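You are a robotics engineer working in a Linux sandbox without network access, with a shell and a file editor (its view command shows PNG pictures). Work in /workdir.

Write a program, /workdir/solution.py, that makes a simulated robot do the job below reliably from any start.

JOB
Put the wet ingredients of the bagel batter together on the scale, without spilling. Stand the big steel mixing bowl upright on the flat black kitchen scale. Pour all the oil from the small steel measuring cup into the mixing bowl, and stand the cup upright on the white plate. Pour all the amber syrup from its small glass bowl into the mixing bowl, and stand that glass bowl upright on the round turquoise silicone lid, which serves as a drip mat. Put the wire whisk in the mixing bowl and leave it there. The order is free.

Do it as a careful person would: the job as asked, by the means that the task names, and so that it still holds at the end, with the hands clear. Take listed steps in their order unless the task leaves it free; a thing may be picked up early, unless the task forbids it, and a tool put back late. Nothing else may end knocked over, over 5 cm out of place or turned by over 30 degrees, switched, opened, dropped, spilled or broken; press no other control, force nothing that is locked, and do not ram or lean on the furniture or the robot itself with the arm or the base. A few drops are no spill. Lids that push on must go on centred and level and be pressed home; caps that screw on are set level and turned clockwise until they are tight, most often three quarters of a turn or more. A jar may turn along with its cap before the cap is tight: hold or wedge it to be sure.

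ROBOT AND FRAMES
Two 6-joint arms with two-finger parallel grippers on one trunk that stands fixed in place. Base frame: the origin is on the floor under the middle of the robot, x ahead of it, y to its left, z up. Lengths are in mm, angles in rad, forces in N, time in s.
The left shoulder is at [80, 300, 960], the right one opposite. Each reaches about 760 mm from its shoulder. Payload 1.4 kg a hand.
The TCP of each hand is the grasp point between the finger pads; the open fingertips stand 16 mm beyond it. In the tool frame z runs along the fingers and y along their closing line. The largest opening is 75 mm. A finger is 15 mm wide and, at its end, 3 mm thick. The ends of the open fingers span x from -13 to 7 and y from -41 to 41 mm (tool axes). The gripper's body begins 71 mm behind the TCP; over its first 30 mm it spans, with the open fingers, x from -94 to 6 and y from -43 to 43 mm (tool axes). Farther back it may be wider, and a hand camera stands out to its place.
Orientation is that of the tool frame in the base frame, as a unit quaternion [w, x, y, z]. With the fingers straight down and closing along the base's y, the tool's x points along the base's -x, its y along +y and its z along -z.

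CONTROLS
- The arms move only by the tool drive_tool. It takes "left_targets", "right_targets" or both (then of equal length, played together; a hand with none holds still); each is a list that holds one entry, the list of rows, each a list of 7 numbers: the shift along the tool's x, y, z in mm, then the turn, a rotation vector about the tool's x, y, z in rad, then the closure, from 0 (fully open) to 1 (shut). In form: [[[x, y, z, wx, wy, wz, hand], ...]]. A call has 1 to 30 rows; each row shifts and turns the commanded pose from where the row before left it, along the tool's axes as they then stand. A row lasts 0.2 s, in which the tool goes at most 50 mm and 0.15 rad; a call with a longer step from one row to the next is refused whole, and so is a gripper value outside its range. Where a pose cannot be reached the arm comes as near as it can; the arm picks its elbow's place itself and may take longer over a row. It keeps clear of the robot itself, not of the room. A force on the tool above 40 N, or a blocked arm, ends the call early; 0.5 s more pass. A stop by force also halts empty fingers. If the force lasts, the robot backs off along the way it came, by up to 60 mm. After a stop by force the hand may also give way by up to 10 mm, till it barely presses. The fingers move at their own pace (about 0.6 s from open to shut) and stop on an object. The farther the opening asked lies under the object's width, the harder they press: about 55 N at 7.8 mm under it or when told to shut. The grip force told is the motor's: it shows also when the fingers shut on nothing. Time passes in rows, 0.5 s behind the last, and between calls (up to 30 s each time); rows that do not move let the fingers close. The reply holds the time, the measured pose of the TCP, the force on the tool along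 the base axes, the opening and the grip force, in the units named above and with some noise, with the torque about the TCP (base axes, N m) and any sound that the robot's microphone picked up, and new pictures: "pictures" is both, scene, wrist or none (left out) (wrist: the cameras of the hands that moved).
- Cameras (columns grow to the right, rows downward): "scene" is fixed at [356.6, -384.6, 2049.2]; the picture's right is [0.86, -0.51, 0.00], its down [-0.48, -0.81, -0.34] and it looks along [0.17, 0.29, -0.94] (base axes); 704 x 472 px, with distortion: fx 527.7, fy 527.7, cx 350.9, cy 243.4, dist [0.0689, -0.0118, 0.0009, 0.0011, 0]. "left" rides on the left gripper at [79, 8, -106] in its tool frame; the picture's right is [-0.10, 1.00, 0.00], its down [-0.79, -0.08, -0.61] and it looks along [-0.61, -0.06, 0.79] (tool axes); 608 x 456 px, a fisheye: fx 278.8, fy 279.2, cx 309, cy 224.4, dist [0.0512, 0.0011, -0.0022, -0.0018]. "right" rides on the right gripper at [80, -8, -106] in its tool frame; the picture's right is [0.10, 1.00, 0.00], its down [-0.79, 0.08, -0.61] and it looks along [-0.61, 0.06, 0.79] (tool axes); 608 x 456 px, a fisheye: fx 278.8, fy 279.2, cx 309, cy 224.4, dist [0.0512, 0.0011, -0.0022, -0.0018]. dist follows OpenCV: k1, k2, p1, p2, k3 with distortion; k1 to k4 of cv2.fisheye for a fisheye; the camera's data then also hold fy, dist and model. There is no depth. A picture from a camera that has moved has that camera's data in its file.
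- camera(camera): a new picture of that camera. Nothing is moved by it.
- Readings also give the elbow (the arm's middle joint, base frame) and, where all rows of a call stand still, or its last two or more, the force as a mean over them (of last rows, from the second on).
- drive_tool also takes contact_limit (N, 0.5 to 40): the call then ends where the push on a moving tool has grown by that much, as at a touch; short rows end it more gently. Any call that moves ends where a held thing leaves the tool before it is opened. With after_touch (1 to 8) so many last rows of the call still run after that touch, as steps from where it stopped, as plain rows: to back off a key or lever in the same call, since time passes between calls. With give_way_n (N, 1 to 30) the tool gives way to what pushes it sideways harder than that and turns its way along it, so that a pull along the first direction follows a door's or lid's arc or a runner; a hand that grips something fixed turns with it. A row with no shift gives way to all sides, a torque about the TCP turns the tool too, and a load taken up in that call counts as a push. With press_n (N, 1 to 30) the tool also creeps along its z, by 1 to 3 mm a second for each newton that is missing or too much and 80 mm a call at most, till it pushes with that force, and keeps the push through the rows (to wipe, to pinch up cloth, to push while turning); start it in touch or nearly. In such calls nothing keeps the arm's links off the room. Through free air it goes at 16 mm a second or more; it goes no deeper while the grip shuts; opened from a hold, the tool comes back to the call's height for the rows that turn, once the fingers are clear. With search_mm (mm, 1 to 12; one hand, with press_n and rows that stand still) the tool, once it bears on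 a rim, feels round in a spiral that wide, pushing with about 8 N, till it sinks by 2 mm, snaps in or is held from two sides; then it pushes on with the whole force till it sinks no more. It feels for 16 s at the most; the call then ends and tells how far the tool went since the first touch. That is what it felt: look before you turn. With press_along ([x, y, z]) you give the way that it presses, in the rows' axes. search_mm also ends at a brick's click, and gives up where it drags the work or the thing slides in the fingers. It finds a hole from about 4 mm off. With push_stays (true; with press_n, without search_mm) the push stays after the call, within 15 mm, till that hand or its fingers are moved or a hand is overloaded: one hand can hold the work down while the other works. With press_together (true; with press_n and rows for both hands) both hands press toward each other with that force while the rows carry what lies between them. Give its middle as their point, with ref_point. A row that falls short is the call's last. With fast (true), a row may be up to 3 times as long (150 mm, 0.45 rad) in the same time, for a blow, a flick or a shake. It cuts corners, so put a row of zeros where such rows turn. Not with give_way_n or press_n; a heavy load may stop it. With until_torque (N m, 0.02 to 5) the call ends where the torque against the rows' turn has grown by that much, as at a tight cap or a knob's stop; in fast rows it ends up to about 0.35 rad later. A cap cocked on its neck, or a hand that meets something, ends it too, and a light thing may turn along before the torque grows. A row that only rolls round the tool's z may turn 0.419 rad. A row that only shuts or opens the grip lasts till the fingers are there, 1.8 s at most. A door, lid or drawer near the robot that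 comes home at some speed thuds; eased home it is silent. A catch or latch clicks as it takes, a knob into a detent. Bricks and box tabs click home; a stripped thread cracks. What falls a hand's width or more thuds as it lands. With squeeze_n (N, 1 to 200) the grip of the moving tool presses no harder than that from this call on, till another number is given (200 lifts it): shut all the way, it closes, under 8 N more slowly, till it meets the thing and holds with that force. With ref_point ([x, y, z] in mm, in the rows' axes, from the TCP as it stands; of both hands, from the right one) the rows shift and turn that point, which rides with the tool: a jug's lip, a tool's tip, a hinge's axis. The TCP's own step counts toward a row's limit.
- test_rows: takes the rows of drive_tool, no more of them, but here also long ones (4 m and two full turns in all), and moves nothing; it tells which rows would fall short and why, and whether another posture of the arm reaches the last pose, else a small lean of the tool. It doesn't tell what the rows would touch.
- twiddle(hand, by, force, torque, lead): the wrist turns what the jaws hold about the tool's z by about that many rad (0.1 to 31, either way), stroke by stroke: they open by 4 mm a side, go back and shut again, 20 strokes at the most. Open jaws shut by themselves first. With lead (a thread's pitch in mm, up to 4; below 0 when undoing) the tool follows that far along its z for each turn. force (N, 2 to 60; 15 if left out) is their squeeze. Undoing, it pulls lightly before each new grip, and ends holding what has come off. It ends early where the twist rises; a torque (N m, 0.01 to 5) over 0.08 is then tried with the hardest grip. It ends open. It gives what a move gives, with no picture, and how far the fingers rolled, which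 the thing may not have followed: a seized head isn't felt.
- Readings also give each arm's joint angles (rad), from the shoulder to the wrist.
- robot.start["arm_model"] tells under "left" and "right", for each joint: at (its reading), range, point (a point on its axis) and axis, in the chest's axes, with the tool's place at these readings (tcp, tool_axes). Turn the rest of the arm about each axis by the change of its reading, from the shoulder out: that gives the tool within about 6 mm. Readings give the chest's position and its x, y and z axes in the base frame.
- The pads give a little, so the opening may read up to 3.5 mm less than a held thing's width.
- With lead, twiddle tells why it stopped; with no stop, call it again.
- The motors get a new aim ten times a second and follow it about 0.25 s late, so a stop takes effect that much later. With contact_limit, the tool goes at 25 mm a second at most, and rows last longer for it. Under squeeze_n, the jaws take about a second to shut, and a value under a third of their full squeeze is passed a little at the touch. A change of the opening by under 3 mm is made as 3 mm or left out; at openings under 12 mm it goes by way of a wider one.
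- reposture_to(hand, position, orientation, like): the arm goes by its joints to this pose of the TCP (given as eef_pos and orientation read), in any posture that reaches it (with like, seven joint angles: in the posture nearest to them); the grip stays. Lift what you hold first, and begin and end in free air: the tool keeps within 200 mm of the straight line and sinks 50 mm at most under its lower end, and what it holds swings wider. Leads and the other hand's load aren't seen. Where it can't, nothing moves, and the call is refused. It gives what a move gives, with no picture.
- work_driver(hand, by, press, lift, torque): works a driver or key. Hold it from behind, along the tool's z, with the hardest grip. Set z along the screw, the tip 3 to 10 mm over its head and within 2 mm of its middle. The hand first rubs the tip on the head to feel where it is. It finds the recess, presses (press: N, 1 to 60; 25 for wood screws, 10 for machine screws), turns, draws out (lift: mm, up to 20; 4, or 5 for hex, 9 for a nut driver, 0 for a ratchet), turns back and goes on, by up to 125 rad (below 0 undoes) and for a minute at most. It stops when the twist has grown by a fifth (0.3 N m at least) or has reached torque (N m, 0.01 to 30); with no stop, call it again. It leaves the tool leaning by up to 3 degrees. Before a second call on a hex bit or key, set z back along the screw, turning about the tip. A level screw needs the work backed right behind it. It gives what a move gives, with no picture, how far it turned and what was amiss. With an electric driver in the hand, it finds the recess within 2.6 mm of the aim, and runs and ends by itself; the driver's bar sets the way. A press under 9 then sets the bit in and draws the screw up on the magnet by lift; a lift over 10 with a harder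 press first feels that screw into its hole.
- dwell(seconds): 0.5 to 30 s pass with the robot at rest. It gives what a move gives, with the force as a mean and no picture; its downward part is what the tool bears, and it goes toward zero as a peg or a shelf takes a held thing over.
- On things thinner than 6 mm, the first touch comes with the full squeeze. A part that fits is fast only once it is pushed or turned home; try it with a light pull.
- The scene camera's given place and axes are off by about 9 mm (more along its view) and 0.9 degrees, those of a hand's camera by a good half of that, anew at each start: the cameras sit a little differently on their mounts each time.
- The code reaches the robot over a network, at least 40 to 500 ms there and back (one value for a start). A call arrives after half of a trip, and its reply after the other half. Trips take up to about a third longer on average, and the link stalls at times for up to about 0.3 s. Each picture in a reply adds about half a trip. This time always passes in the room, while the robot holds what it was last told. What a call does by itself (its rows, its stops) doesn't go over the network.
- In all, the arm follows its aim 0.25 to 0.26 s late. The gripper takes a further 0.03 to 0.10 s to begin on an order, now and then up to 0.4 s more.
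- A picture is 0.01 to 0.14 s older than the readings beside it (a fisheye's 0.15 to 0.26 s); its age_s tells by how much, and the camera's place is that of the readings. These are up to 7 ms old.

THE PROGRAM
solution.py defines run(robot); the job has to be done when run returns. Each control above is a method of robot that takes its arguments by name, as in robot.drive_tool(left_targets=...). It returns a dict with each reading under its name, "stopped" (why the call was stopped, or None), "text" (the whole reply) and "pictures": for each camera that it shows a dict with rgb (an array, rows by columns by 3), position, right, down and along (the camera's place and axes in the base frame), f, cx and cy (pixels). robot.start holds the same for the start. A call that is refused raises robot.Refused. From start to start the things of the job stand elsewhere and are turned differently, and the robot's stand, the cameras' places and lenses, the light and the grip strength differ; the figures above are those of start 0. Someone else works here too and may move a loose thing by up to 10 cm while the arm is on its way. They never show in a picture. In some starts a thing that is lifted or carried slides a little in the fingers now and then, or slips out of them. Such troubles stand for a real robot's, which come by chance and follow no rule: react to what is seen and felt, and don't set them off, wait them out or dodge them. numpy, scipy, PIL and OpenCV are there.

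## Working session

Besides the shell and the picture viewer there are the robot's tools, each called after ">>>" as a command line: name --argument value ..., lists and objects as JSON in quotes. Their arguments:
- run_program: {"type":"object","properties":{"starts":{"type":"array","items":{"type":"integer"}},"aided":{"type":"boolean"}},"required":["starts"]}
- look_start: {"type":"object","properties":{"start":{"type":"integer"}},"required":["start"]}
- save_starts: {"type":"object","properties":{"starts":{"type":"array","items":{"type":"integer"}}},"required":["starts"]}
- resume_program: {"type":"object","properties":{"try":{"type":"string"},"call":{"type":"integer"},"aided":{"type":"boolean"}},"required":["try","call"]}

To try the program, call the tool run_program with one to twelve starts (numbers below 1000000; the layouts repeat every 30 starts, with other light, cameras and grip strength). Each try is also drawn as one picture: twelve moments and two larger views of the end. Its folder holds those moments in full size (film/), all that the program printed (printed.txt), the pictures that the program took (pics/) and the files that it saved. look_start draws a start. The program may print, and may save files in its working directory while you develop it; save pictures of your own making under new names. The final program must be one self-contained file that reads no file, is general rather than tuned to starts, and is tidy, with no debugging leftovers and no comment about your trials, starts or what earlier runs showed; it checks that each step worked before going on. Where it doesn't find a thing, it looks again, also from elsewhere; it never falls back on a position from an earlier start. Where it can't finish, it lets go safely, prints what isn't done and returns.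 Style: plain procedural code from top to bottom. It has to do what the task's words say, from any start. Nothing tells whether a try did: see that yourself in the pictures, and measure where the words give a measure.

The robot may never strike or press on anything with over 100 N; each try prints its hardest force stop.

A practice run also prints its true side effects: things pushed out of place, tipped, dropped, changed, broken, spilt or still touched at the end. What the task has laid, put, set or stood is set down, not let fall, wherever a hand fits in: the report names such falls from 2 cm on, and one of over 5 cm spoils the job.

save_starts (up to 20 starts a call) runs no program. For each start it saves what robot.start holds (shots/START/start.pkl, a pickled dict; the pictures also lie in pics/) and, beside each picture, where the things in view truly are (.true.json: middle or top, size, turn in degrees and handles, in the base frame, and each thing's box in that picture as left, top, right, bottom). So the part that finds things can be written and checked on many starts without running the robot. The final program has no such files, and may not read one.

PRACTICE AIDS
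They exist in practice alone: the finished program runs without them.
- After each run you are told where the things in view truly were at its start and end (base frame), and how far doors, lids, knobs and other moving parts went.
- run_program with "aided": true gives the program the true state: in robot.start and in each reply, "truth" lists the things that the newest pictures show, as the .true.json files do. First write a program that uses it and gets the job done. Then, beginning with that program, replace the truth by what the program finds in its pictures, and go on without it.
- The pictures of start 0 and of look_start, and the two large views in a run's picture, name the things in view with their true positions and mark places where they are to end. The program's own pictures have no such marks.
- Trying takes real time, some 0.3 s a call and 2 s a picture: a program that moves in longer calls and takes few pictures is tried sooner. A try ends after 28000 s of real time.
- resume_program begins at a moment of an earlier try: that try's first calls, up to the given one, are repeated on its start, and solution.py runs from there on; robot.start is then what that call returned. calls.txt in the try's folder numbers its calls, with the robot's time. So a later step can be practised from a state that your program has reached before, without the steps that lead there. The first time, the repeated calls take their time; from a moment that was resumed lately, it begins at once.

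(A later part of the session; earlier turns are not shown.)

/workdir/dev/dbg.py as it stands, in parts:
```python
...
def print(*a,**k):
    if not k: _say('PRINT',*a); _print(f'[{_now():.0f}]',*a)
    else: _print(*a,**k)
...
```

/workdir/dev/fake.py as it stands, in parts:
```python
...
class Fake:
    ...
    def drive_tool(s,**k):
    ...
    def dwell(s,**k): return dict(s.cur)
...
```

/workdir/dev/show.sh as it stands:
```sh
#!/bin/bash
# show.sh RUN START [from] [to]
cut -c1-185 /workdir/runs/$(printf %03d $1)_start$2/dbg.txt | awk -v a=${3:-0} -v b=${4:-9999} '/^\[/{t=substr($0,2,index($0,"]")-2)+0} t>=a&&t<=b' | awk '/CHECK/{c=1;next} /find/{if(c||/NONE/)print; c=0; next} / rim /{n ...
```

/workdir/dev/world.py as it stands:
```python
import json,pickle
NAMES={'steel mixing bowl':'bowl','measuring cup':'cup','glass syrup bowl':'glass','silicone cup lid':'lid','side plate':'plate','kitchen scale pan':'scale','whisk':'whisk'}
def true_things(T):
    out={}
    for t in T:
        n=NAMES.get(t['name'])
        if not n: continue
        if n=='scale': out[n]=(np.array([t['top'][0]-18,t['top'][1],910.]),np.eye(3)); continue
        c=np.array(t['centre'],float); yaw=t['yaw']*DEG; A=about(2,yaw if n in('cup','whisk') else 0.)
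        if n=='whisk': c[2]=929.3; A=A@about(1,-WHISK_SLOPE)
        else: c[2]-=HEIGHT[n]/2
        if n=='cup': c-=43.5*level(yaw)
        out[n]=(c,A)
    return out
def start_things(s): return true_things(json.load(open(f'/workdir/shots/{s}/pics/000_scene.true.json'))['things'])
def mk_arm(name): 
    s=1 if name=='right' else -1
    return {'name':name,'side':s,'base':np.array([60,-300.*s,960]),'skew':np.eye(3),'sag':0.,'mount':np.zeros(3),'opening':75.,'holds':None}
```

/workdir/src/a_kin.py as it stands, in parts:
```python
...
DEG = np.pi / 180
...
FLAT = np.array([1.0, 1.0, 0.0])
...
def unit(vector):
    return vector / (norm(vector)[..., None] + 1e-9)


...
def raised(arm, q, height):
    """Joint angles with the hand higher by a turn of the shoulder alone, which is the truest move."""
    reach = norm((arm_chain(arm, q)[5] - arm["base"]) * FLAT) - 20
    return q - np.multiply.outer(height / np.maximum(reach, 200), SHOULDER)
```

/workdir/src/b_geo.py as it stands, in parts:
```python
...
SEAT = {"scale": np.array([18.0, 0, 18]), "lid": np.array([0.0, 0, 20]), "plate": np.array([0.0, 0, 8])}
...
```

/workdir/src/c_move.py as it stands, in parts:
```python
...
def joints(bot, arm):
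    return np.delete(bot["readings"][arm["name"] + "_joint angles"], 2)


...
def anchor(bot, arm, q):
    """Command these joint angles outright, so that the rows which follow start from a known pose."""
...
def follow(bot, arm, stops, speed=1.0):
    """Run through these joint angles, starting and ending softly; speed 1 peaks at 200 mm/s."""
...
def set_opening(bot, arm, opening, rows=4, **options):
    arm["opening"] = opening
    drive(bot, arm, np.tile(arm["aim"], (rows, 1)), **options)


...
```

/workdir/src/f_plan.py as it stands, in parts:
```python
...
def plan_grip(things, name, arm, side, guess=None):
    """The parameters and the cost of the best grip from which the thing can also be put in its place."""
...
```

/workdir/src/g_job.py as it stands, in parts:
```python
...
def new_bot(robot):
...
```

View /workdir/dev/m0.png

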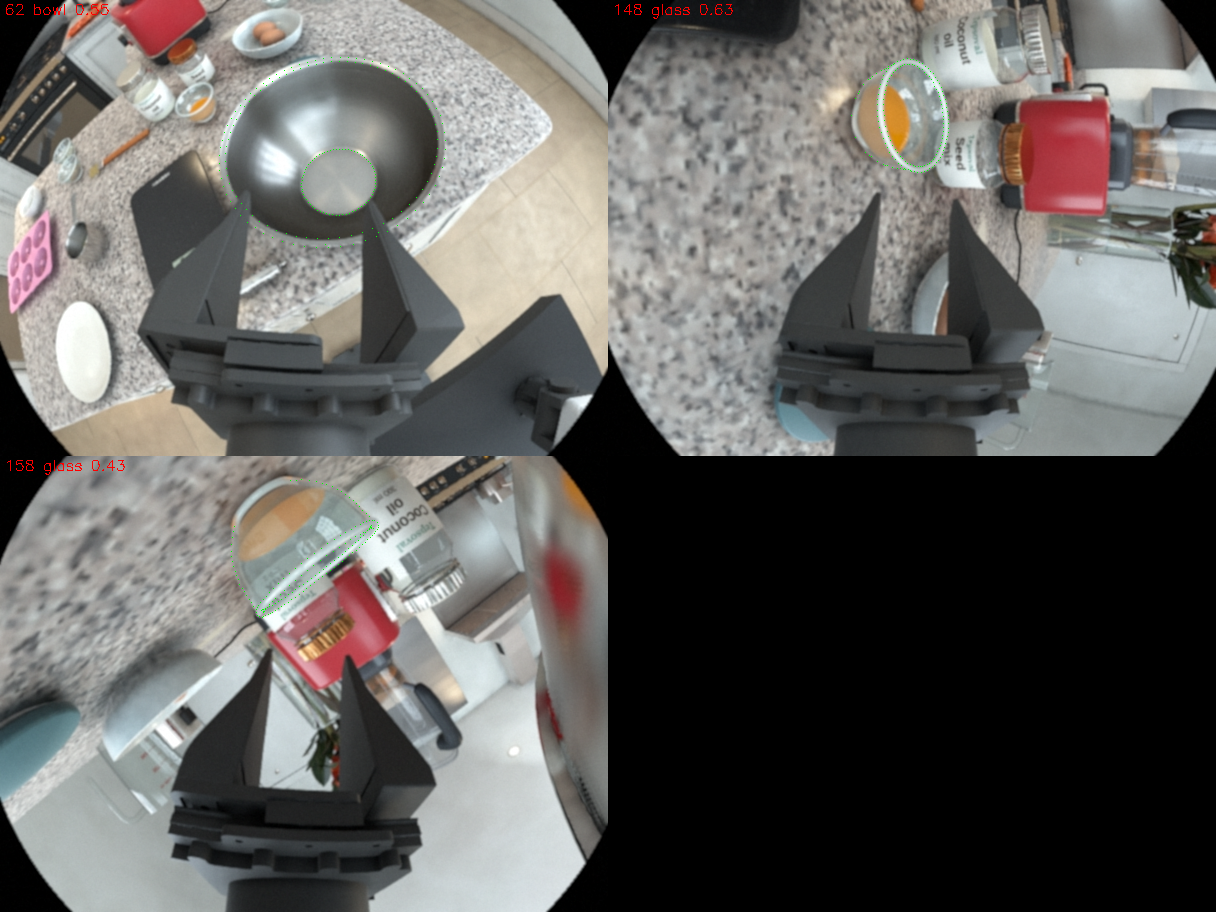

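```bash
cd /workdir; for d in runs/01[456]_start*; do echo "== $d"; awk '/TAKE bowl/{f=1} f&&/TAKE (glass|cup|whisk)/{exit} f' $d/dbg.txt | grep -E "GRIP bowl|sight bowl|hold bowl|lower|TRUE MOVE bowl" | cut -c1-200 | sed "s/'foot_top_z'//; s/err before/eb/"; done 2>/dev/null | head -150
```

```text
== runs/014_start0
== runs/014_start1
== runs/014_start10
== runs/014_start11
== runs/014_start12
== runs/014_start13
== runs/014_start4
== runs/014_start5
== runs/014_start6
== runs/014_start7
== runs/014_start8
== runs/014_start9
== runs/015_start1
[358.6] GRIP bowl 0.0 right -1 [-101.   33.   -0.    0.]
[384.8]   sight bowl 0.55 shift [  7. -13.   0.] skew [3.5 2.9 2.6] sag -2.2 err [17. -6.  0.]
[404.8]   lower 5 calls, left -2.0 lag 4.7
[409.9]   hold bowl 0.60 width 6.7 change [-11.  15.   6.] [-0. -0. -0.] eb [-1. -1. 15.] after [17.  7. 15.] tilt 3->3 {'yaw': 4.0, 'tilt': 10, : [928.0, 1105.0]}
[419.0]   hold bowl 0.64 width 6.7 change [  4. -16.   5.] [ 0.  0. -0.] eb [12. 14. 11.] after [22. -0. 11.] tilt 3->3 {'yaw': 64.0, 'tilt': 5, : [936.0, 1094.0]}
[424.8]   lower 2 calls, left 17.9 lag -10.2
[435.0]   ** TRUE MOVE bowl [  5.  16. -25.] to [ 628. -159.  928.] {'yaw': 64.0, 'tilt': 0, : [928.0, 1053.0]}
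== runs/015_start10
[354.3] GRIP bowl 0.0 right 1 [31. 33. -0. -0.]
[394.1]   sight bowl 0.50 shift [5. 3. 0.] skew [-0.8  0.5 -0.2] sag 5.5 err [4. 3. 0.]
[412.5]   lower 3 calls, left -2.9 lag 3.3
[418.1]   hold bowl 0.67 width 6.5 change [-3.  7. 10.] [ 0. -0. -0.] eb [-2. -4. 10.] after [ 7.  5. 10.] tilt 3->3 {'yaw': -93.0, 'tilt': 6, : [944.0, 1103.0]}
[430.7]   hold bowl 0.67 width 6.5 change [-1.  0.  2.] [-0.  0.  0.] eb [10.  7. 11.] after [12.  7. 11.] tilt 4->4 {'yaw': -93.0, 'tilt': 4, : [939.0, 1089.0]}
[444.3]   lower 4 calls, left 14.2 lag 1.4
[454.9]   ** TRUE MOVE bowl [  9.   6. -24.] to [ 630. -153.  928.] {'yaw': -93.0, 'tilt': 0, : [928.0, 1053.0]}
== runs/015_start4
[ 16.9] GRIP bowl 0.0 right 1 [120.  32.  -0.  -0.]
[ 44.1]   sight bowl 0.60 shift [-2. 24.  0.] skew [0.2 3.4 1.9] sag -3.8 err [-3.  9.  0.]
[ 63.4]   lower 4 calls, left -0.6 lag 3.0
[ 68.0]   hold bowl 0.58 width 17.4 change [ 14.  14. -12.] [-0.  0. -0.] eb [  9. -10. -19.] after [-13.  -2. -20.] tilt 3->3 {'yaw': -87.0, 'tilt': 5, : [975.0, 1129.0]}
[ 74.9]   hold bowl 0.63 width 17.4 change [-7. -4.  8.] [-0.  0.  0.] eb [-12.  12.  -7.] after [-1.  8. -6.] tilt 3->3 {'yaw': -103.0, 'tilt': 7, : [947.0, 1111.0]}
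[ 84.9]   lower 4 calls, left 5.6 lag -28.3
[ 94.5]   ** TRUE MOVE bowl [ -8.  17. -39.] to [619.  61. 928.] {'yaw': -101.0, 'tilt': 0, : [928.0, 1053.0]}
== runs/015_start7
[ 18.5] GRIP bowl 0.0 right 1 [89. 33. -0. -0.]
[ 42.2]   sight bowl 0.55 shift [11.  8.  0.] skew [-2.2  3.6 -1. ] sag -3.0 err [10. 17.  0.]
[ 67.1]   lower 5 calls, left -0.3 lag 6.7
[ 72.3]   hold bowl 0.67 width 6.8 change [-2. 11. 11.] [-0.  0.  0.] eb [ 7.  8. 10.] after [12. 23.  9.] tilt 3->3 {'yaw': -95.0, 'tilt': 9, : [940.0, 1109.0]}
[ 81.1]   hold bowl 0.69 width 6.8 change [-1. -0.  2.] [0. 0. 0.] eb [16. 21.  9.] after [18. 21.  9.] tilt 4->4 {'yaw': -94.0, 'tilt': 6, : [934.0, 1096.0]}
[ 90.6]   lower 5 calls, left 12.3 lag 8.3
[101.0]   ** TRUE MOVE bowl [  4.  11. -25.] to [628. -48. 928.] {'yaw': -94.0, 'tilt': 0, : [928.0, 1053.0]}
== runs/016_start1
[193.6] GRIP bowl 0.0 right -1 [-61.  33.  -0.   0.]
[221.5]   sight bowl 0.52 shift [6. 9. 0.] skew [4.8 1.2 1.9] sag -0.9 err [15.  2.  0.]
[244.3]   lower 4 calls, left -2.8 lag 3.7
[249.5]   hold bowl 0.62 width 7.4 change [-9. 22. -2.] [-0.  0.  0.] eb [-3.  3. 16.] after [17. 16. 17.] tilt 3->3 {'yaw': 1.0, 'tilt': 10, : [927.0, 1112.0]}
[258.2]   hold bowl 0.62 width 7.4 change [-5. -9. 13.] [ 0.  0. -0.] eb [ 2. 18. 12.] after [18. 11. 12.] tilt 3->3 {'yaw': 61.0, 'tilt': 7, : [927.0, 1091.0]}
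[268.1]   lower 3 calls, left 16.8 lag 2.9
[278.4]   ** TRUE MOVE bowl [ -4.   3. -19.] to [ 632. -162.  928.] {'yaw': 61.0, 'tilt': 0, : [928.0, 1053.0]}
== runs/016_start10
[313.7] GRIP bowl 0.0 right 1 [29. 32.  0.  0.]
[347.5]   sight bowl 0.52 shift [5. 5. 0.] skew [-0.6 -0.1 -0.6] sag 5.3 err [2. 4. 0.]
[367.9]   lower 4 calls, left -3.2 lag 3.6
[373.3]   hold bowl 0.52 width 13.0 change [-3. -2.  3.] [0. 0. 0.] eb [ -3. -18. -21.] after [  1. -19. -21.] tilt 4->4 {'yaw': -92.0, 'tilt': 7, : [976.0, 1133.0]}
[382.4]   hold bowl 0.62 width 13.0 change [-1.  6.  6.] [-0.  0.  0.] eb [  5. -16. -21.] after [  9.  -9. -21.] tilt 3->3 {'yaw': -90.0, 'tilt': 10, : [952.0, 1131.0]}
[393.9]   lower 4 calls, left 0.0 lag -21.4
[404.2]   ** TRUE MOVE bowl [ -4.   4. -51.] to [ 620. -133.  928.] {'yaw': -90.0, 'tilt': 0, : [928.0, 1053.0]}
== runs/016_start11
[ 16.4] GRIP bowl 0.0 right -1 [-127.   33.   -0.    0.]
[ 50.7]   sight bowl 0.56 shift [-2.  2.  0.] skew [-0.4  1.7 -1. ] sag 4.1 err [0. 0. 0.]
[ 66.2]   lower 4 calls, left -1.5 lag -0.6
[ 70.8]   hold bowl 0.52 width 14.8 change [ 9. -8. -9.] [0. 0. 0.] eb [-18.   9. -28.] after [-22.  -6. -28.] tilt 5->5 {'yaw': -88.0, 'tilt': 10, : [952.0, 1137.0]}
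[ 78.4]   hold bowl 0.52 width 14.8 change [-8. 13.  4.] [ 0. -0. -0.] eb [-12.  -2. -30.] after [-16.  14. -30.] tilt 3->3 {'yaw': -89.0, 'tilt': 16, : [943.0, 1162.0]}
[ 87.4]   lower 5 calls, left -1.2 lag -24.5
[ 97.5]   ** TRUE MOVE bowl [ 17. -25. -63.] to [644. -74. 928.] {'yaw': -92.0, 'tilt': 0, : [928.0, 1053.0]}
== runs/016_start24
[217.5] GRIP bowl 0.0 right 1 [40. 33.  0.  0.]
[239.8]   sight bowl 0.58 shift [-10.  10.   0.] skew [-1.5 -0.2 -1.3] sag 1.0 err [0. 6. 0.]
[265.8]   lower 5 calls, left -0.9 lag 3.5
[270.9]   hold bowl 0.68 width 6.2 change [-2.  5.  7.] [-0.  0.  0.] eb [-5. -2.  1.] after [1. 3. 1.] tilt 3->3 {'yaw': -94.0, 'tilt': 4, : [958.0, 1105.0]}
[280.6]   hold bowl 0.65 width 6.2 change [-4. -1.  5.] [ 0. -0.  0.] eb [ 5.  4. -0.] after [12.  3. -0.] tilt 4->4 {'yaw': -94.0, 'tilt': 3, : [958.0, 1096.0]}
[291.9]   lower 4 calls, left 9.6 lag -24.6
[301.7]   ** TRUE MOVE bowl [ -7.   1. -37.] to [618. -49. 928.] {'yaw': -94.0, 'tilt': 0, : [928.0, 1053.0]}
== runs/016_start26
[ 20.0] GRIP bowl 0.0 right -1 [-84.  32.  -0.  -0.]
[ 45.8]   sight bowl 0.53 shift [ 8. 10.  0.] skew [ 0.6 -1.5  1.7] sag 4.9 err [-2.  5.  0.]
[ 66.3]   lower 4 calls, left -0.0 lag 3.4
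[ 71.7]   hold bowl 0.68 width 7.9 change [-3.  2.  3.] [-0. -0. -0.] eb [-6.  7.  1.] after [-1.  8.  1.] tilt 3->3 {'yaw': -172.0, 'tilt': 3, : [958.0, 1100.0]}
[ 82.2]   hold bowl 0.69 width 7.9 change [ 0. -5.  3.] [-0.  0. -0.] eb [-1.  6.  4.] after [5. 3. 5.] tilt 4->4 {'yaw': -112.0, 'tilt': 3, : [951.0, 1093.0]}
[ 91.0]   lower 3 calls, left 12.2 lag -14.3
[101.6]   ** TRUE MOVE bowl [  1.   6. -32.] to [ 624. -154.  928.] {'yaw': -113.0, 'tilt': 0, : [928.0, 1053.0]}
== runs/016_start9
[ 20.6] GRIP bowl 0.0 right -1 [-84.  33.  -0.   0.]
[ 62.5]   sight bowl 0.55 shift [ 16. -16.   0.] skew [ 0.1  2.4 -1.1] sag 1.0 err [1. 1. 0.]
[ 84.8]   lower 4 calls, left -0.4 lag 0.7
[ 90.2]   hold bowl 0.54 width 12.8 change [ 16. -32.  -3.] [-0. -0. -0.] eb [ -1.  17. -26.] after [ -6. -18. -28.] tilt 3->3 {'yaw': -90.0, 'tilt': 10, : [968.0, 1141.0]}
[ 99.8]   hold bowl 0.56 width 12.8 change [-8. 26. -6.] [-0.  0.  0.] eb [ 18. -13. -19.] after [ -7.   0. -20.] tilt 3->3 {'yaw': -40.0, 'tilt': 13, : [949.0, 1143.0]}
[110.7]   lower 5 calls, left -1.5 lag -32.6
[122.7]   ** TRUE MOVE bowl [ 37. -11. -56.] to [642.  50. 928.] {'yaw': -42.0, 'tilt': 0, : [928.0, 1053.0]}
```

```bash
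cd /workdir; cat dev/t36.py; ls shots; cat > dev/t39.py <<'E'
exec(open('/workdir/dev/lib.py').read())
for s in map(int,sys.argv[1:]):
    T=start_things(s); arms=[mk_arm('left'),mk_arm('right')]
    for a in arms: a['sag']=4.
    seat=T['scale'][0]+SEAT['scale']; away=unit((seat-T['glass'][0])*FLAT)
    out=[]
    for d in (0,20,35,50):
        TT=dict(T,bowl=(seat+d*away,np.eye(3)))
        x,c=plan_grip(TT,'glass',arms[1],1)
        out.append(f"{d}: {c:5.1f} {(x[:4]/DEG).round()}")
    print(s,'glass',T['glass'][0][:2].round(),'y0',seat[1].round(),'lid',T['lid'][0][:2].round(),'|',' | '.join(out),flush=True)
E
python3 dev/t39.py 1 10 24 26 11 9 5 23 4 7
```

```text
exec(open('/workdir/dev/lib.py').read())
for s in map(int,sys.argv[1:]):
    T=start_things(s); arms=[mk_arm('left'),mk_arm('right')]; t=time.time()
    f=lambda o: f"c{o[0]:.0f} "+(f"{o[1]['name'][0]}{o[2]:+d} {(o[3][:4]/DEG).round()}" if o[1] else '')
    seated=dict(T,bowl=rest_of('bowl',T,np.zeros(5))[0])
    done=dict(seated,glass=rest_of('glass',T,np.zeros(5))[0])
    print(s,'bowl',f(choose_grip(arms,T,'bowl')),'| first',f(choose_grip(arms,T,'glass')),'| seated',f(choose_grip(arms,seated,'glass')),'| cup',f(choose_grip(arms,done,'cup')),'| whisk',f(choose_grip(arms,done,'whisk')),f"{time.time()-t:.0f}s",flush=True)
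0
1
10
11
12
13
14
15
16
17
18
19
2
20
21
22
23
24
25
26
27
28
29
30
31
32
34
35
36
37
38
39
4
5
6
7
8
9
1 glass [ 796. -257.] y0 -160.0 lid [ 734. -445.] | 0: 121.7 [53. 27. 23. 39.] | 20:  76.1 [65. 25. 14. 26.] | 35:  54.2 [67. 26. 22. 19.] | 50:  29.6 [68. 28. 28. 15.]
10 glass [ 808. -283.] y0 -160.0 lid [ 713. -436.] | 0: 103.1 [61. 23. 21. 25.] | 20:  64.0 [64. 27. 33. 16.] | 35:  34.0 [63. 28. 31. 13.] | 50:  28.6 [63. 28. 29.  9.]
24 glass [ 791. -147.] y0 -60.0 lid [ 720. -350.] | 0: 130.6 [71. 23. 25. 27.] | 20:  90.1 [72. 24. 24. 24.] | 35:  61.0 [74. 27. 33. 18.] | 50:  34.8 [73. 29. 33. 15.]
26 glass [ 786. -263.] y0 -160.0 lid [ 719. -502.] | 0:  68.8 [57. 29. 26. 35.] | 20:  30.1 [69. 28. 15. 19.] | 35:  22.1 [67. 28. 14. 17.] | 50:  18.6 [69. 31. 21. 11.]
11 glass [ 796. -171.] y0 -60.0 lid [ 712. -359.] | 0:  63.0 [62. 30. 39. 28.] | 20:  36.0 [73. 29. 34. 12.] | 35:  27.1 [69. 29. 27. 11.] | 50:  23.5 [66. 30. 27. 10.]
9 glass [799. -87.] y0 40.0 lid [ 723. -293.] | 0:  58.2 [61. 31. 43. 23.] | 20:  41.7 [69. 29. 39. 10.] | 35:  35.9 [64. 30. 37. 10.] | 50:  34.4 [62. 31. 36.  7.]
5 glass [ 802. -104.] y0 40.0 lid [ 722. -278.] | 0:  40.6 [63. 29. 36. 16.] | 20:  34.2 [62. 31. 37. 10.] | 35:  32.2 [60. 31. 36.  6.] | 50:  31.7 [55. 33. 36.  9.]
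23 glass [ 802. -112.] y0 40.0 lid [ 727. -368.] | 0:  34.9 [63. 31. 36. 12.] | 20:  33.4 [63. 32. 36.  4.] | 35:  31.9 [54. 33. 35.  9.] | 50:  29.9 [56. 33. 36.  6.]
4 glass [ 788. -106.] y0 40.0 lid [ 715. -274.] | 0:  27.2 [69. 31. 31.  8.] | 20:  23.3 [64. 33. 31.  6.] | 35:  22.6 [62. 33. 30.  3.] | 50:  22.1 [57. 34. 30.  7.]
7 glass [ 801. -219.] y0 -60.0 lid [ 720. -350.] | 0:  22.0 [65. 30. 26.  5.] | 20:  19.7 [58. 32. 27.  7.] | 35:  18.8 [55. 34. 27.  5.] | 50:  18.3 [54. 34. 27.  5.]
```

```bash
cd /workdir; cp solution.py old/sol016.py; cp -r src old/v16; sed -n 46,58p runs/016_start9/calls.txt; cat > solution.py <<'E'
import numpy as np
def run(robot):
    s=robot.start
    print({k:v for k,v in s.items() if k.startswith('right') or k=='time'})
    def show(r):
        print(round(r['time'],1),'w',r['right_grip_width'],'f',r['right_gripper_force'],r['right_eef_pos'],r['right_wrist_force'],[ (t['name'],t.get('centre'),t.get('tilt'),t.get('yaw')) for t in r.get('truth',[]) if 'glass syrup' in t['name']])
    for w in (38,30,24,18,12,0,0):
        r=robot.drive_tool(right_targets=[[[0,0,0,0,0,0,1-w/75]]*2],pictures='both'); show(r)
E
```

```text
46 145.9 s camera
47 147.7 s drive_tool
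48 155.4 s drive_tool
49 155.8 s camera
50 157.6 s drive_tool
51 161.0 s drive_tool
52 162.6 s drive_tool
53 164.8 s drive_tool
54 166.5 s drive_tool
55 168.6 s drive_tool
56 170.9 s drive_tool
57 173.7 s drive_tool
58 179.5 s drive_tool
```

>>> resume_program --try "016_start9" --call 54 --aided true

```text
start 9: the program ran to its end; ended at 180 s after 7 calls; force stops 0; side effects: syrup bowl tipped; spilled 8 ml or g; something was spilt; picture: runs/017_start9/film.png
truly, at the start (base frame, mm): steel mixing bowl middle [510.0, -220.0, 972.0], turned -90.0 degrees; kitchen scale pan top [628.0, 40.0, 928.0], turned -90.0 degrees; measuring cup middle [732.0, 260.0, 936.0], turned 0.0 degrees; side plate middle [497.0, 361.0, 920.0], turned -176.0 degrees; glass syrup bowl middle [799.0, -87.0, 935.0], turned 68.0 degrees; silicone cup lid middle [723.0, -293.0, 920.0], turned -178.0 degrees; whisk middle [440.0, 50.0, 937.0], turned 90.0 degrees; baking unit top drawer middle [609.0, 350.0, 723.0], slid to 0.0 (shut 0.0, open 380.0); bowl cupboard drawer middle [609.0, -275.0, 734.0], slid to 0.0 (shut 0.0, open 380.0); kitchen scale tare button middle [524.0, -15.0, 929.0], slid to -0.0 (shut 0.0, open 2.0); kitchen scale middle [610.0, 40.0, 919.0], turned -90.0 degrees
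truly, at the end (base frame, mm): steel mixing bowl middle [642.0, 50.0, 990.0], turned -42.0 degrees; kitchen scale pan top [628.0, 40.0, 928.0], turned -90.0 degrees; measuring cup middle [732.0, 260.0, 936.0], turned 0.0 degrees; side plate middle [497.0, 361.0, 920.0], turned -176.0 degrees; glass syrup bowl middle [789.0, -98.0, 942.0], turned 88.0 degrees; silicone cup lid middle [723.0, -293.0, 920.0], turned -178.0 degrees; whisk middle [440.0, 50.0, 937.0], turned 90.0 degrees; seed mix jar middle [910.0, -115.0, 959.0], turned -90.0 degrees; lid middle [910.0, -115.0, 1004.0], turned -90.0 degrees; coconut oil jar middle [910.0, 0.0, 971.0], turned -90.0 degrees; egg middle [870.0, -292.0, 936.0], turned 167.0 degrees; egg bowl middle [885.0, -290.0, 935.0], turned -90.0 degrees; lid middle [910.0, 0.0, 1029.0], turned -90.0 degrees; egg middle [917.0, -292.0, 936.0], turned 167.0 degrees; kitchen scale middle [610.0, 40.0, 919.0], turned -90.0 degrees; kitchen scale tare button middle [524.0, -15.0, 929.0], slid to -0.0 (shut 0.0, open 2.0)
truly, parts that move: baking unit top drawer slides from 0 (shut) to 380 (open) mm: 0 at the start, 0 to 0 on the way, 0 at the end; bowl cupboard drawer slides from 0 (shut) to 380 (open) mm: 0 at the start, 0 to 0 on the way, 0 at the end; kitchen scale tare button slides from 0 (shut) to 2 (open) mm: -0 at the start, -0 to -0 on the way, -0 at the end
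{'time': 166.5, 'right_eef_pos': [780.4, -127.2, 960.9], 'right_orientation': [0.491, 0.25, 0.776, 0.308], 'right_wrist_force': [-0.7, -0.3, 1.2], 'right_ft_torque': [0.0, -0.04, -0.03], 'right_grip_width': 37.7, 'right_gripper_force': 0.1, 'right_joint angles': [0.176, 1.316, 0.0, 0.335, 0.255, 1.501, 0.848], 'right_elbow': [331.0, -252.0, 1025.9], "right joints allow a turn about the tool's z of": [1.047, 0.0]}
167.8 w 37.7 f 0.1 [780.3, -127.2, 960.8] [-0.2, 0.6, 0.5] [('glass syrup bowl', [798.0, -101.0, 942.0], 58, 59.0)]
169.8 w 29.8 f 0.0 [780.1, -127.1, 951.0] [2.9, -0.5, -0.1] [('glass syrup bowl', [789.0, -98.0, 942.0], 58, 88.0)]
171.5 w 23.8 f 0.0 [780.5, -127.2, 947.7] [3.4, 0.2, -0.9] [('glass syrup bowl', [789.0, -98.0, 942.0], 58, 88.0)]
173.4 w 17.9 f 0.2 [779.6, -127.3, 947.5] [-3.3, -0.6, -0.2] [('glass syrup bowl', [789.0, -98.0, 942.0], 58, 88.0)]
175.2 w 11.7 f 0.0 [780.0, -127.1, 958.0] [-3.4, -0.7, 0.9] [('glass syrup bowl', [789.0, -98.0, 942.0], 58, 88.0)]
177.1 w 0.0 f 40.6 [779.8, -126.8, 957.9] [-2.3, 0.6, 0.7] [('glass syrup bowl', [789.0, -98.0, 942.0], 58, 88.0)]
178.9 w 0.0 f 40.9 [779.8, -126.7, 957.9] [-2.4, -0.2, 0.3] [('glass syrup bowl', [789.0, -98.0, 942.0], 58, 88.0)]
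```

```bash
cd /workdir; cat src/*.py > solution.py; cat >> solution.py <<'E'
def run(robot):
    bot=new_bot(robot); arm=bot['arms'][1]; arm['opening']=38.
    anchor(bot,arm,joints(bot,arm))
    def show(r):
        print(round(r['time'],1),'w',r['right_grip_width'],r['right_eef_pos'],r['right_wrist_force'],[ (t['name'],t.get('centre'),t.get('tilt'),t.get('yaw')) for t in r.get('truth',[]) if 'glass syrup' in t['name']])
    set_opening(bot,arm,38,1,pictures='both'); show(bot['readings'])
    for i in range(7):
        follow(bot,arm,raised(arm,arm['aim'],-7),0.3)
        set_opening(bot,arm,38,1,pictures='both'); show(bot['readings'])
E
```

```text
(no output)
```

>>> resume_program --try "016_start9" --call 52 --aided true

```text
start 9: the program ran to its end; ended at 187 s after 16 calls; force stops 0; side effects: syrup bowl is still touched; picture: runs/018_start9/film.png
truly, at the start (base frame, mm): steel mixing bowl middle [510.0, -220.0, 972.0], turned -90.0 degrees; kitchen scale pan top [628.0, 40.0, 928.0], turned -90.0 degrees; measuring cup middle [732.0, 260.0, 936.0], turned 0.0 degrees; side plate middle [497.0, 361.0, 920.0], turned -176.0 degrees; glass syrup bowl middle [799.0, -87.0, 935.0], turned 68.0 degrees; silicone cup lid middle [723.0, -293.0, 920.0], turned -178.0 degrees; whisk middle [440.0, 50.0, 937.0], turned 90.0 degrees; baking unit top drawer middle [609.0, 350.0, 723.0], slid to 0.0 (shut 0.0, open 380.0); bowl cupboard drawer middle [609.0, -275.0, 734.0], slid to 0.0 (shut 0.0, open 380.0); kitchen scale tare button middle [524.0, -15.0, 929.0], slid to -0.0 (shut 0.0, open 2.0); kitchen scale middle [610.0, 40.0, 919.0], turned -90.0 degrees
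truly, at the end (base frame, mm): steel mixing bowl middle [642.0, 50.0, 990.0], turned -42.0 degrees; kitchen scale pan top [628.0, 40.0, 928.0], turned -90.0 degrees; measuring cup middle [732.0, 260.0, 936.0], turned 0.0 degrees; side plate middle [497.0, 361.0, 920.0], turned -176.0 degrees; glass syrup bowl middle [800.0, -85.0, 935.0], turned 67.0 degrees; silicone cup lid middle [723.0, -293.0, 920.0], turned -178.0 degrees; whisk middle [440.0, 50.0, 937.0], turned 90.0 degrees; seed mix jar middle [910.0, -115.0, 959.0], turned -90.0 degrees; lid middle [910.0, -115.0, 1004.0], turned -90.0 degrees; coconut oil jar middle [910.0, 0.0, 971.0], turned -90.0 degrees; egg middle [870.0, -292.0, 936.0], turned 167.0 degrees; lid middle [910.0, 0.0, 1029.0], turned -90.0 degrees; egg bowl middle [885.0, -290.0, 935.0], turned -90.0 degrees; egg middle [917.0, -292.0, 936.0], turned 167.0 degrees; kitchen scale middle [610.0, 40.0, 919.0], turned -90.0 degrees; kitchen scale tare button middle [524.0, -15.0, 929.0], slid to -0.0 (shut 0.0, open 2.0)
truly, parts that move: baking unit top drawer slides from 0 (shut) to 380 (open) mm: 0 at the start, 0 to 0 on the way, 0 at the end; bowl cupboard drawer slides from 0 (shut) to 380 (open) mm: 0 at the start, 0 to 0 on the way, 0 at the end; kitchen scale tare button slides from 0 (shut) to 2 (open) mm: -0 at the start, -0 to -0 on the way, -0 at the end
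164.9 w 37.7 [778.2, -124.3, 985.3] [4.4, 0.8, -0.3] [('glass syrup bowl', [800.0, -85.0, 935.0], 0, 67.0)]
168.1 w 37.7 [777.1, -124.5, 991.3] [-4.9, -0.9, -0.6] [('glass syrup bowl', [800.0, -85.0, 935.0], 0, 67.0)]
171.1 w 37.7 [778.5, -124.7, 987.5] [0.0, -0.3, -0.2] [('glass syrup bowl', [800.0, -85.0, 935.0], 0, 67.0)]
174.2 w 37.7 [778.5, -124.7, 976.8] [-2.1, 0.1, -0.2] [('glass syrup bowl', [800.0, -85.0, 935.0], 0, 67.0)]
177.3 w 37.7 [778.7, -124.5, 972.0] [-1.1, -0.3, 0.9] [('glass syrup bowl', [800.0, -85.0, 935.0], 0, 67.0)]
180.4 w 37.7 [779.4, -124.7, 960.5] [-2.2, 0.0, 0.0] [('glass syrup bowl', [800.0, -85.0, 935.0], 0, 67.0)]
183.5 w 37.7 [780.0, -123.8, 953.0] [1.0, -0.1, -0.3] [('glass syrup bowl', [799.0, -85.0, 936.0], 1, 67.0)]
186.5 w 37.9 [782.1, -124.2, 953.4] [-0.6, 0.3, -0.5] [('glass syrup bowl', [800.0, -85.0, 935.0], 0, 67.0)]
```

```bash
cd /workdir; cat > solution.py <<'E'
import numpy as np
def run(robot):
    s=robot.start
    print({k:v for k,v in s.items() if k.startswith('right') or k=='time'})
    def show(r):
        print(round(r['time'],1),'w',r['right_grip_width'],r['right_eef_pos'],r['right_joint angles'],r['right_wrist_force'],[ (t['name'],t.get('centre'),t.get('tilt'),t.get('yaw')) for t in r.get('truth',[]) if 'glass syrup' in t['name']])
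    r=robot.drive_tool(right_targets=[[[0,0,0,0,0,0,1-38/75]]],pictures='both'); show(r)
    for i in range(8): show(robot.dwell(seconds=0.5))
    for i in range(5): show(robot.drive_tool(right_targets=[[[0,0,0,0,0,0,1-38/75]]]))
    r=robot.drive_tool(right_targets=[[[0,0,0,0,0,0,1-38/75]]],pictures='both'); show(r)
E
```

```text
(no output)
```

>>> resume_program --try "016_start9" --call 53 --aided true

```text
start 9: the program ran to its end; ended at 185 s after 15 calls; force stops 0; side effects: syrup bowl is still touched; picture: runs/019_start9/film.png
truly, at the start (base frame, mm): steel mixing bowl middle [510.0, -220.0, 972.0], turned -90.0 degrees; kitchen scale pan top [628.0, 40.0, 928.0], turned -90.0 degrees; measuring cup middle [732.0, 260.0, 936.0], turned 0.0 degrees; side plate middle [497.0, 361.0, 920.0], turned -176.0 degrees; glass syrup bowl middle [799.0, -87.0, 935.0], turned 68.0 degrees; silicone cup lid middle [723.0, -293.0, 920.0], turned -178.0 degrees; whisk middle [440.0, 50.0, 937.0], turned 90.0 degrees; baking unit top drawer middle [609.0, 350.0, 723.0], slid to 0.0 (shut 0.0, open 380.0); bowl cupboard drawer middle [609.0, -275.0, 734.0], slid to 0.0 (shut 0.0, open 380.0); kitchen scale tare button middle [524.0, -15.0, 929.0], slid to -0.0 (shut 0.0, open 2.0); kitchen scale middle [610.0, 40.0, 919.0], turned -90.0 degrees
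truly, at the end (base frame, mm): steel mixing bowl middle [642.0, 50.0, 990.0], turned -42.0 degrees; kitchen scale pan top [628.0, 40.0, 928.0], turned -90.0 degrees; measuring cup middle [732.0, 260.0, 936.0], turned 0.0 degrees; side plate middle [497.0, 361.0, 920.0], turned -176.0 degrees; glass syrup bowl middle [799.0, -91.0, 942.0], turned 72.0 degrees; silicone cup lid middle [723.0, -293.0, 920.0], turned -178.0 degrees; whisk middle [440.0, 50.0, 937.0], turned 90.0 degrees; seed mix jar middle [910.0, -115.0, 959.0], turned -90.0 degrees; lid middle [910.0, -115.0, 1004.0], turned -90.0 degrees; coconut oil jar middle [910.0, 0.0, 971.0], turned -90.0 degrees; egg middle [870.0, -292.0, 936.0], turned 167.0 degrees; lid middle [910.0, 0.0, 1029.0], turned -90.0 degrees; egg bowl middle [885.0, -290.0, 935.0], turned -90.0 degrees; egg middle [917.0, -292.0, 936.0], turned 167.0 degrees; kitchen scale middle [610.0, 40.0, 919.0], turned -90.0 degrees; pastry brush middle [879.0, 146.0, 914.0], turned 82.0 degrees
truly, parts that move: baking unit top drawer slides from 0 (shut) to 380 (open) mm: 0 at the start, 0 to 0 on the way, 0 at the end; bowl cupboard drawer slides from 0 (shut) to 380 (open) mm: 0 at the start, 0 to 0 on the way, 0 at the end; kitchen scale tare button slides from 0 (shut) to 2 (open) mm: -0 at the start, -0 to -0 on the way, -0 at the end
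t angles': [0.175, 1.274, 0.0, 0.387, 0.192, 1.504, 0.85], 'right_elbow': [328.0, -253.0, 1036.9], "right joints allow a turn about the tool's z of": [1.047, 0.0]}
165.8 w 37.7 [782.5, -127.7, 978.1] [0.175, 1.274, 0.0, 0.387, 0.201, 1.504, 0.85] [3.4, 1.1, 1.8] [('glass syrup bowl', [799.0, -90.0, 941.0], 25, 73.0)]
167.7 w 37.7 [782.5, -127.7, 977.9] [0.175, 1.274, 0.0, 0.387, 0.201, 1.504, 0.85] [2.5, -0.6, 1.0] [('glass syrup bowl', [799.0, -90.0, 941.0], 26, 73.0)]
169.1 w 37.7 [782.5, -127.8, 977.7] [0.175, 1.274, 0.0, 0.387, 0.201, 1.504, 0.85] [3.5, 1.2, 1.5] [('glass syrup bowl', [799.0, -90.0, 941.0], 26, 73.0)]
170.5 w 37.7 [782.4, -127.8, 977.6] [0.175, 1.274, 0.0, 0.389, 0.201, 1.504, 0.85] [2.5, 0.2, 0.4] [('glass syrup bowl', [799.0, -90.0, 941.0], 26, 72.0)]
171.9 w 37.7 [782.4, -128.1, 977.7] [0.175, 1.274, 0.0, 0.389, 0.201, 1.504, 0.85] [3.4, -0.1, 0.4] [('glass syrup bowl', [799.0, -90.0, 941.0], 26, 72.0)]
173.3 w 37.7 [782.4, -128.1, 977.6] [0.175, 1.274, 0.0, 0.389, 0.201, 1.504, 0.85] [3.3, 0.3, 0.0] [('glass syrup bowl', [799.0, -90.0, 941.0], 27, 72.0)]
174.7 w 37.7 [782.4, -128.2, 977.4] [0.175, 1.274, 0.0, 0.389, 0.201, 1.504, 0.85] [3.1, 0.6, 0.2] [('glass syrup bowl', [799.0, -90.0, 941.0], 27, 72.0)]
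176.1 w 37.7 [782.4, -128.2, 977.3] [0.175, 1.274, 0.0, 0.389, 0.201, 1.504, 0.85] [1.5, -0.1, 1.0] [('glass syrup bowl', [799.0, -90.0, 941.0], 27, 72.0)]
177.5 w 37.7 [782.4, -128.2, 977.2] [0.175, 1.274, 0.0, 0.389, 0.201, 1.504, 0.85] [2.8, 0.5, 0.8] [('glass syrup bowl', [799.0, -91.0, 941.0], 27, 72.0)]
178.6 w 37.7 [782.3, -128.3, 976.9] [0.175, 1.274, 0.0, 0.389, 0.201, 1.504, 0.85] [2.7, -0.2, 0.3] [('glass syrup bowl', [799.0, -91.0, 941.0], 27, 72.0)]
179.7 w 37.7 [782.2, -128.2, 976.5] [0.175, 1.274, 0.0, 0.393, 0.201, 1.504, 0.85] [0.0, -1.2, 0.4] [('glass syrup bowl', [799.0, -91.0, 942.0], 28, 72.0)]
180.8 w 37.7 [782.1, -128.3, 976.5] [0.175, 1.274, 0.0, 0.393, 0.201, 1.504, 0.85] [-0.3, -0.3, 1.4] [('glass syrup bowl', [799.0, -91.0, 942.0], 28, 72.0)]
182.0 w 37.7 [782.1, -128.3, 976.4] [0.175, 1.274, 0.0, 0.393, 0.201, 1.504, 0.85] [-0.2, 0.1, 0.4] [('glass syrup bowl', [799.0, -91.0, 942.0], 28, 72.0)]
183.1 w 37.7 [782.3, -128.4, 976.3] [0.175, 1.274, 0.0, 0.393, 0.201, 1.504, 0.85] [-0.8, -0.1, 1.3] [('glass syrup bowl', [799.0, -91.0, 942.0], 28, 72.0)]
184.2 w 37.7 [782.3, -128.4, 976.3] [0.175, 1.274, 0.0, 0.393, 0.201, 1.504, 0.85] [-0.1, 0.5, 0.7] [('glass syrup bowl', [799.0, -91.0, 942.0], 28, 72.0)]
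```

```bash
cd /workdir; ls runs/019_start9/pics runs/018_start9/pics; python3 - <<'E'
import cv2,glob,numpy as np
a=sorted(glob.glob('runs/019_start9/pics/*_right.png')); b=sorted(glob.glob('runs/018_start9/pics/*_right.png'))
print(a,b)
ims=[cv2.imread(f) for f in (a[-2],b[-8],b[-6],b[-4],b[-3],b[-1])]
ims=[cv2.resize(i[:300,120:480],None,fx=1.3,fy=1.3,interpolation=cv2.INTER_CUBIC) for i in ims]
cv2.imwrite('dev/m0.png',np.vstack([np.hstack(ims[:3]),np.hstack(ims[3:])]))
E
```

```text
runs/018_start9/pics:
072_right.json
072_right.png
072_scene.json
072_scene.png
074_right.json
074_right.png
074_scene.json
074_scene.png
076_right.json
076_right.png
076_scene.json
076_scene.png
078_right.json
078_right.png
078_scene.json
078_scene.png
080_right.json
080_right.png
080_scene.json
080_scene.png
082_right.json
082_right.png
082_scene.json
082_scene.png
084_right.json
084_right.png
084_scene.json
084_scene.png
086_right.json
086_right.png
086_scene.json
086_scene.png

runs/019_start9/pics:
073_right.json
073_right.png
073_scene.json
073_scene.png
088_right.json
088_right.png
088_scene.json
088_scene.png
['runs/019_start9/pics/073_right.png', 'runs/019_start9/pics/088_right.png'] ['runs/018_start9/pics/072_right.png', 'runs/018_start9/pics/074_right.png', 'runs/018_start9/pics/076_right.png', 'runs/018_start9/pics/078_right.png', 'runs/018_start9/pics/080_right.png', 'runs/018_start9/pics/082_right.png', 'runs/018_start9/pics/084_right.png', 'runs/018_start9/pics/086_right.png']
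```

View /workdir/dev/m0.png

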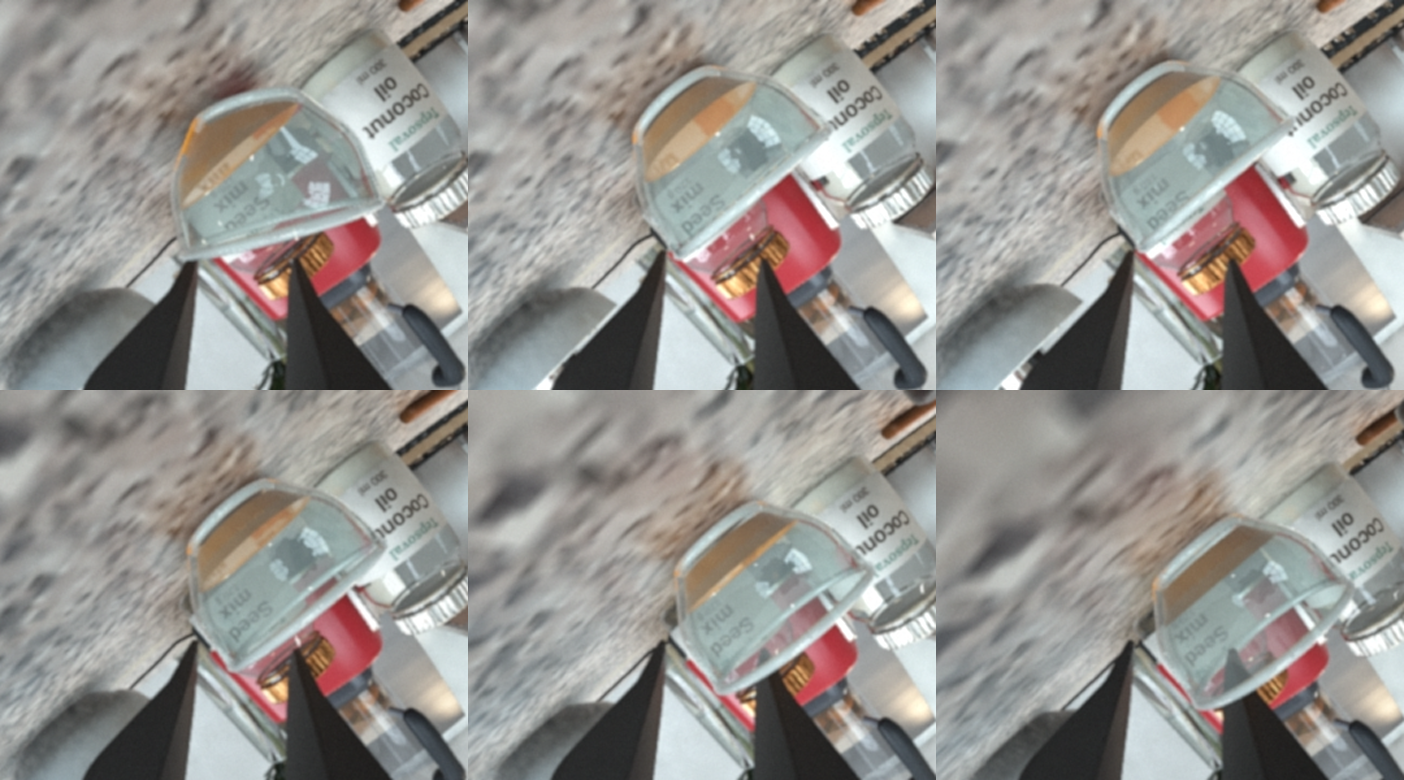

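```bash
cd /workdir; sed -n 20,30p runs/016_start11/calls.txt; dev/show.sh 16 11 40 100; cat > solution.py <<'E'
import numpy as np
def run(robot):
    s=robot.start
    def show(r):
        print(round(r['time'],1),'w',r['right_grip_width'],'f',r['right_gripper_force'],r['right_eef_pos'],r['right_wrist_force'],[ (t['name'],t.get('centre'),t.get('tilt'),t.get('yaw')) for t in r.get('truth',[]) if 'mixing' in t['name']])
    for w in (62,40,28,20,14,8,0,0):
        r=robot.drive_tool(right_targets=[[[0,0,0,0,0,0,1-w/75]]*2],pictures='both'); show(r)
E
```

```text
20 61.5 s drive_tool
21 63.3 s drive_tool
22 64.3 s drive_tool
23 65.2 s drive_tool
24 66.2 s drive_tool
25 68.2 s drive_tool
26 70.8 s drive_tool
27 70.9 s camera
28 71.6 s camera
29 76.8 s drive_tool
30 78.4 s drive_tool
[ 49.4]   find radi bowl match 0.72 edge 0.69 at [ 513. -320.  910.] err [ 3. -0.  0.] moved [2. 1. 0.]
[ 50.7]   sight bowl 0.56 shift [-2.  2.  0.] skew [-0.4  1.7 -1. ] sag 4.1 err [0. 0. 0.]
[ 57.9]   settle 1 calls, off [-1.1  0.2  2.3] 0.8 deg
[ 57.9]   find radi bowl match 0.72 edge 0.69 at [ 512. -319.  910.] err [2. 1. 0.] moved [2. 1. 0.]
[ 61.5]   settle 2 calls, off [ 1.1 -0.9 -0.6] 0.6 deg
[ 66.2]   lower 4 calls, left -1.5 lag -0.6
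[ 70.8] PUT right call 26
[ 70.8]   hold bowl 0.52 width 14.8 change [ 9. -8. -9.] [0. 0. 0.] eb [-18.   9. -28.] after [-22.  -6. -28.] tilt 5->5 {'yaw': -88.0, 'tilt': 10, : [952.0, 1137.0]
[ 78.4]   settle 1 calls, off [-2.  -0.4 -0.8] 0.6 deg
[ 78.4]   hold bowl 0.52 width 14.8 change [-8. 13.  4.] [ 0. -0. -0.] eb [-12.  -2. -30.] after [-16.  14. -30.] tilt 3->3 {'yaw': -89.0, 'tilt': 16, : [943.0, 1162
[ 81.4]   settle 2 calls, off [2.  1.6 0.1] 0.3 deg
[ 87.4]   lower 5 calls, left -1.2 lag -24.5
[ 87.4] LET_GO right call 38
[ 97.5]   ** TRUE MOVE bowl [ 17. -25. -63.] to [644. -74. 928.] {'yaw': -92.0, 'tilt': 0, : [928.0, 1053.0]}
[ 97.5] TAKE glass call 43
[ 97.5] GRIP glass 93.7 right 1 [56. 27. 32. 40.]
```

>>> resume_program --try "016_start11" --call 24 --aided true

```text
start 11: the program ran to its end; ended at 76 s after 8 calls; force stops 0; side effects: mixing bowl is still touched; picture: runs/020_start11/film.png
truly, at the start (base frame, mm): steel mixing bowl middle [510.0, -320.0, 972.0], turned -90.0 degrees; kitchen scale pan top [628.0, -60.0, 928.0], turned -90.0 degrees; measuring cup middle [732.0, 160.0, 936.0], turned 0.0 degrees; side plate middle [507.0, 274.0, 920.0], turned 69.0 degrees; glass syrup bowl middle [796.0, -171.0, 935.0], turned 33.0 degrees; silicone cup lid middle [712.0, -359.0, 920.0], turned 92.0 degrees; whisk middle [440.0, -50.0, 937.0], turned 90.0 degrees; baking unit top drawer middle [609.0, 250.0, 723.0], slid to 0.0 (shut 0.0, open 380.0)
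truly, at the end (base frame, mm): steel mixing bowl middle [510.0, -324.0, 979.0], turned -89.0 degrees; kitchen scale pan top [628.0, -60.0, 928.0], turned -90.0 degrees; measuring cup middle [732.0, 160.0, 936.0], turned 0.0 degrees; side plate middle [507.0, 274.0, 920.0], turned 69.0 degrees; glass syrup bowl middle [796.0, -171.0, 935.0], turned 33.0 degrees; silicone cup lid middle [712.0, -359.0, 920.0], turned 92.0 degrees; whisk middle [440.0, -50.0, 937.0], turned 90.0 degrees; kitchen scale tare button middle [524.0, -115.0, 929.0], slid to -0.0 (shut 0.0, open 2.0); kitchen scale middle [610.0, -60.0, 919.0], turned -90.0 degrees; bowl cupboard drawer middle [609.0, -375.0, 734.0], slid to 0.0 (shut 0.0, open 380.0)
truly, parts that move: baking unit top drawer slides from 0 (shut) to 380 (open) mm: 0 at the start, 0 to 0 on the way, 0 at the end; kitchen scale tare button slides from 0 (shut) to 2 (open) mm: -0 at the start, -0 to -0 on the way, -0 at the end; bowl cupboard drawer slides from 0 (shut) to 380 (open) mm: 0 at the start, 0 to 0 on the way, 0 at the end
67.2 w 62.0 f 0.1 [436.1, -230.6, 1021.5] [-2.6, 0.7, -0.5] [('steel mixing bowl', [510.0, -320.0, 972.0], 0, -90.0)]
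68.4 w 40.0 f 0.2 [436.1, -230.4, 1021.6] [-1.5, -0.5, -1.1] [('steel mixing bowl', [510.0, -320.0, 972.0], 0, -90.0)]
69.7 w 28.0 f 0.4 [436.0, -230.4, 1021.6] [-1.4, 0.1, -0.3] [('steel mixing bowl', [512.0, -322.0, 972.0], 0, -90.0)]
70.9 w 20.4 f 2.3 [435.5, -229.5, 1021.2] [-1.2, 0.9, 0.7] [('steel mixing bowl', [513.0, -324.0, 973.0], 1, -91.0)]
72.7 w 16.8 f 28.9 [431.6, -228.6, 1013.7] [-1.4, 0.3, 1.3] [('steel mixing bowl', [511.0, -325.0, 976.0], 5, -90.0)]
74.0 w 15.2 f 60.3 [426.6, -227.5, 1008.2] [-1.5, -0.9, -0.1] [('steel mixing bowl', [510.0, -325.0, 979.0], 9, -89.0)]
75.0 w 15.2 f 60.2 [426.6, -227.9, 1008.0] [-0.6, -0.6, 0.7] [('steel mixing bowl', [510.0, -324.0, 979.0], 9, -89.0)]
76.1 w 15.2 f 60.5 [426.6, -227.8, 1007.9] [-1.5, -0.1, -0.2] [('steel mixing bowl', [510.0, -324.0, 979.0], 9, -89.0)]
```

```bash
cd /workdir; python3 - <<'E'
import cv2,glob,numpy as np
b=sorted(glob.glob('runs/020_start11/pics/*_right.png')); c=sorted(glob.glob('runs/020_start11/pics/*_scene.png'))
ims=[cv2.imread(f) for f in (b[-8],b[-5],b[-1])]+[cv2.resize(cv2.imread(c[-1])[60:288,180:484],(608,456),interpolation=cv2.INTER_CUBIC)]
cv2.imwrite('dev/m0.png',np.vstack([np.hstack(ims[:2]),np.hstack(ims[2:])]))
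E
```

```text
(no output)
```

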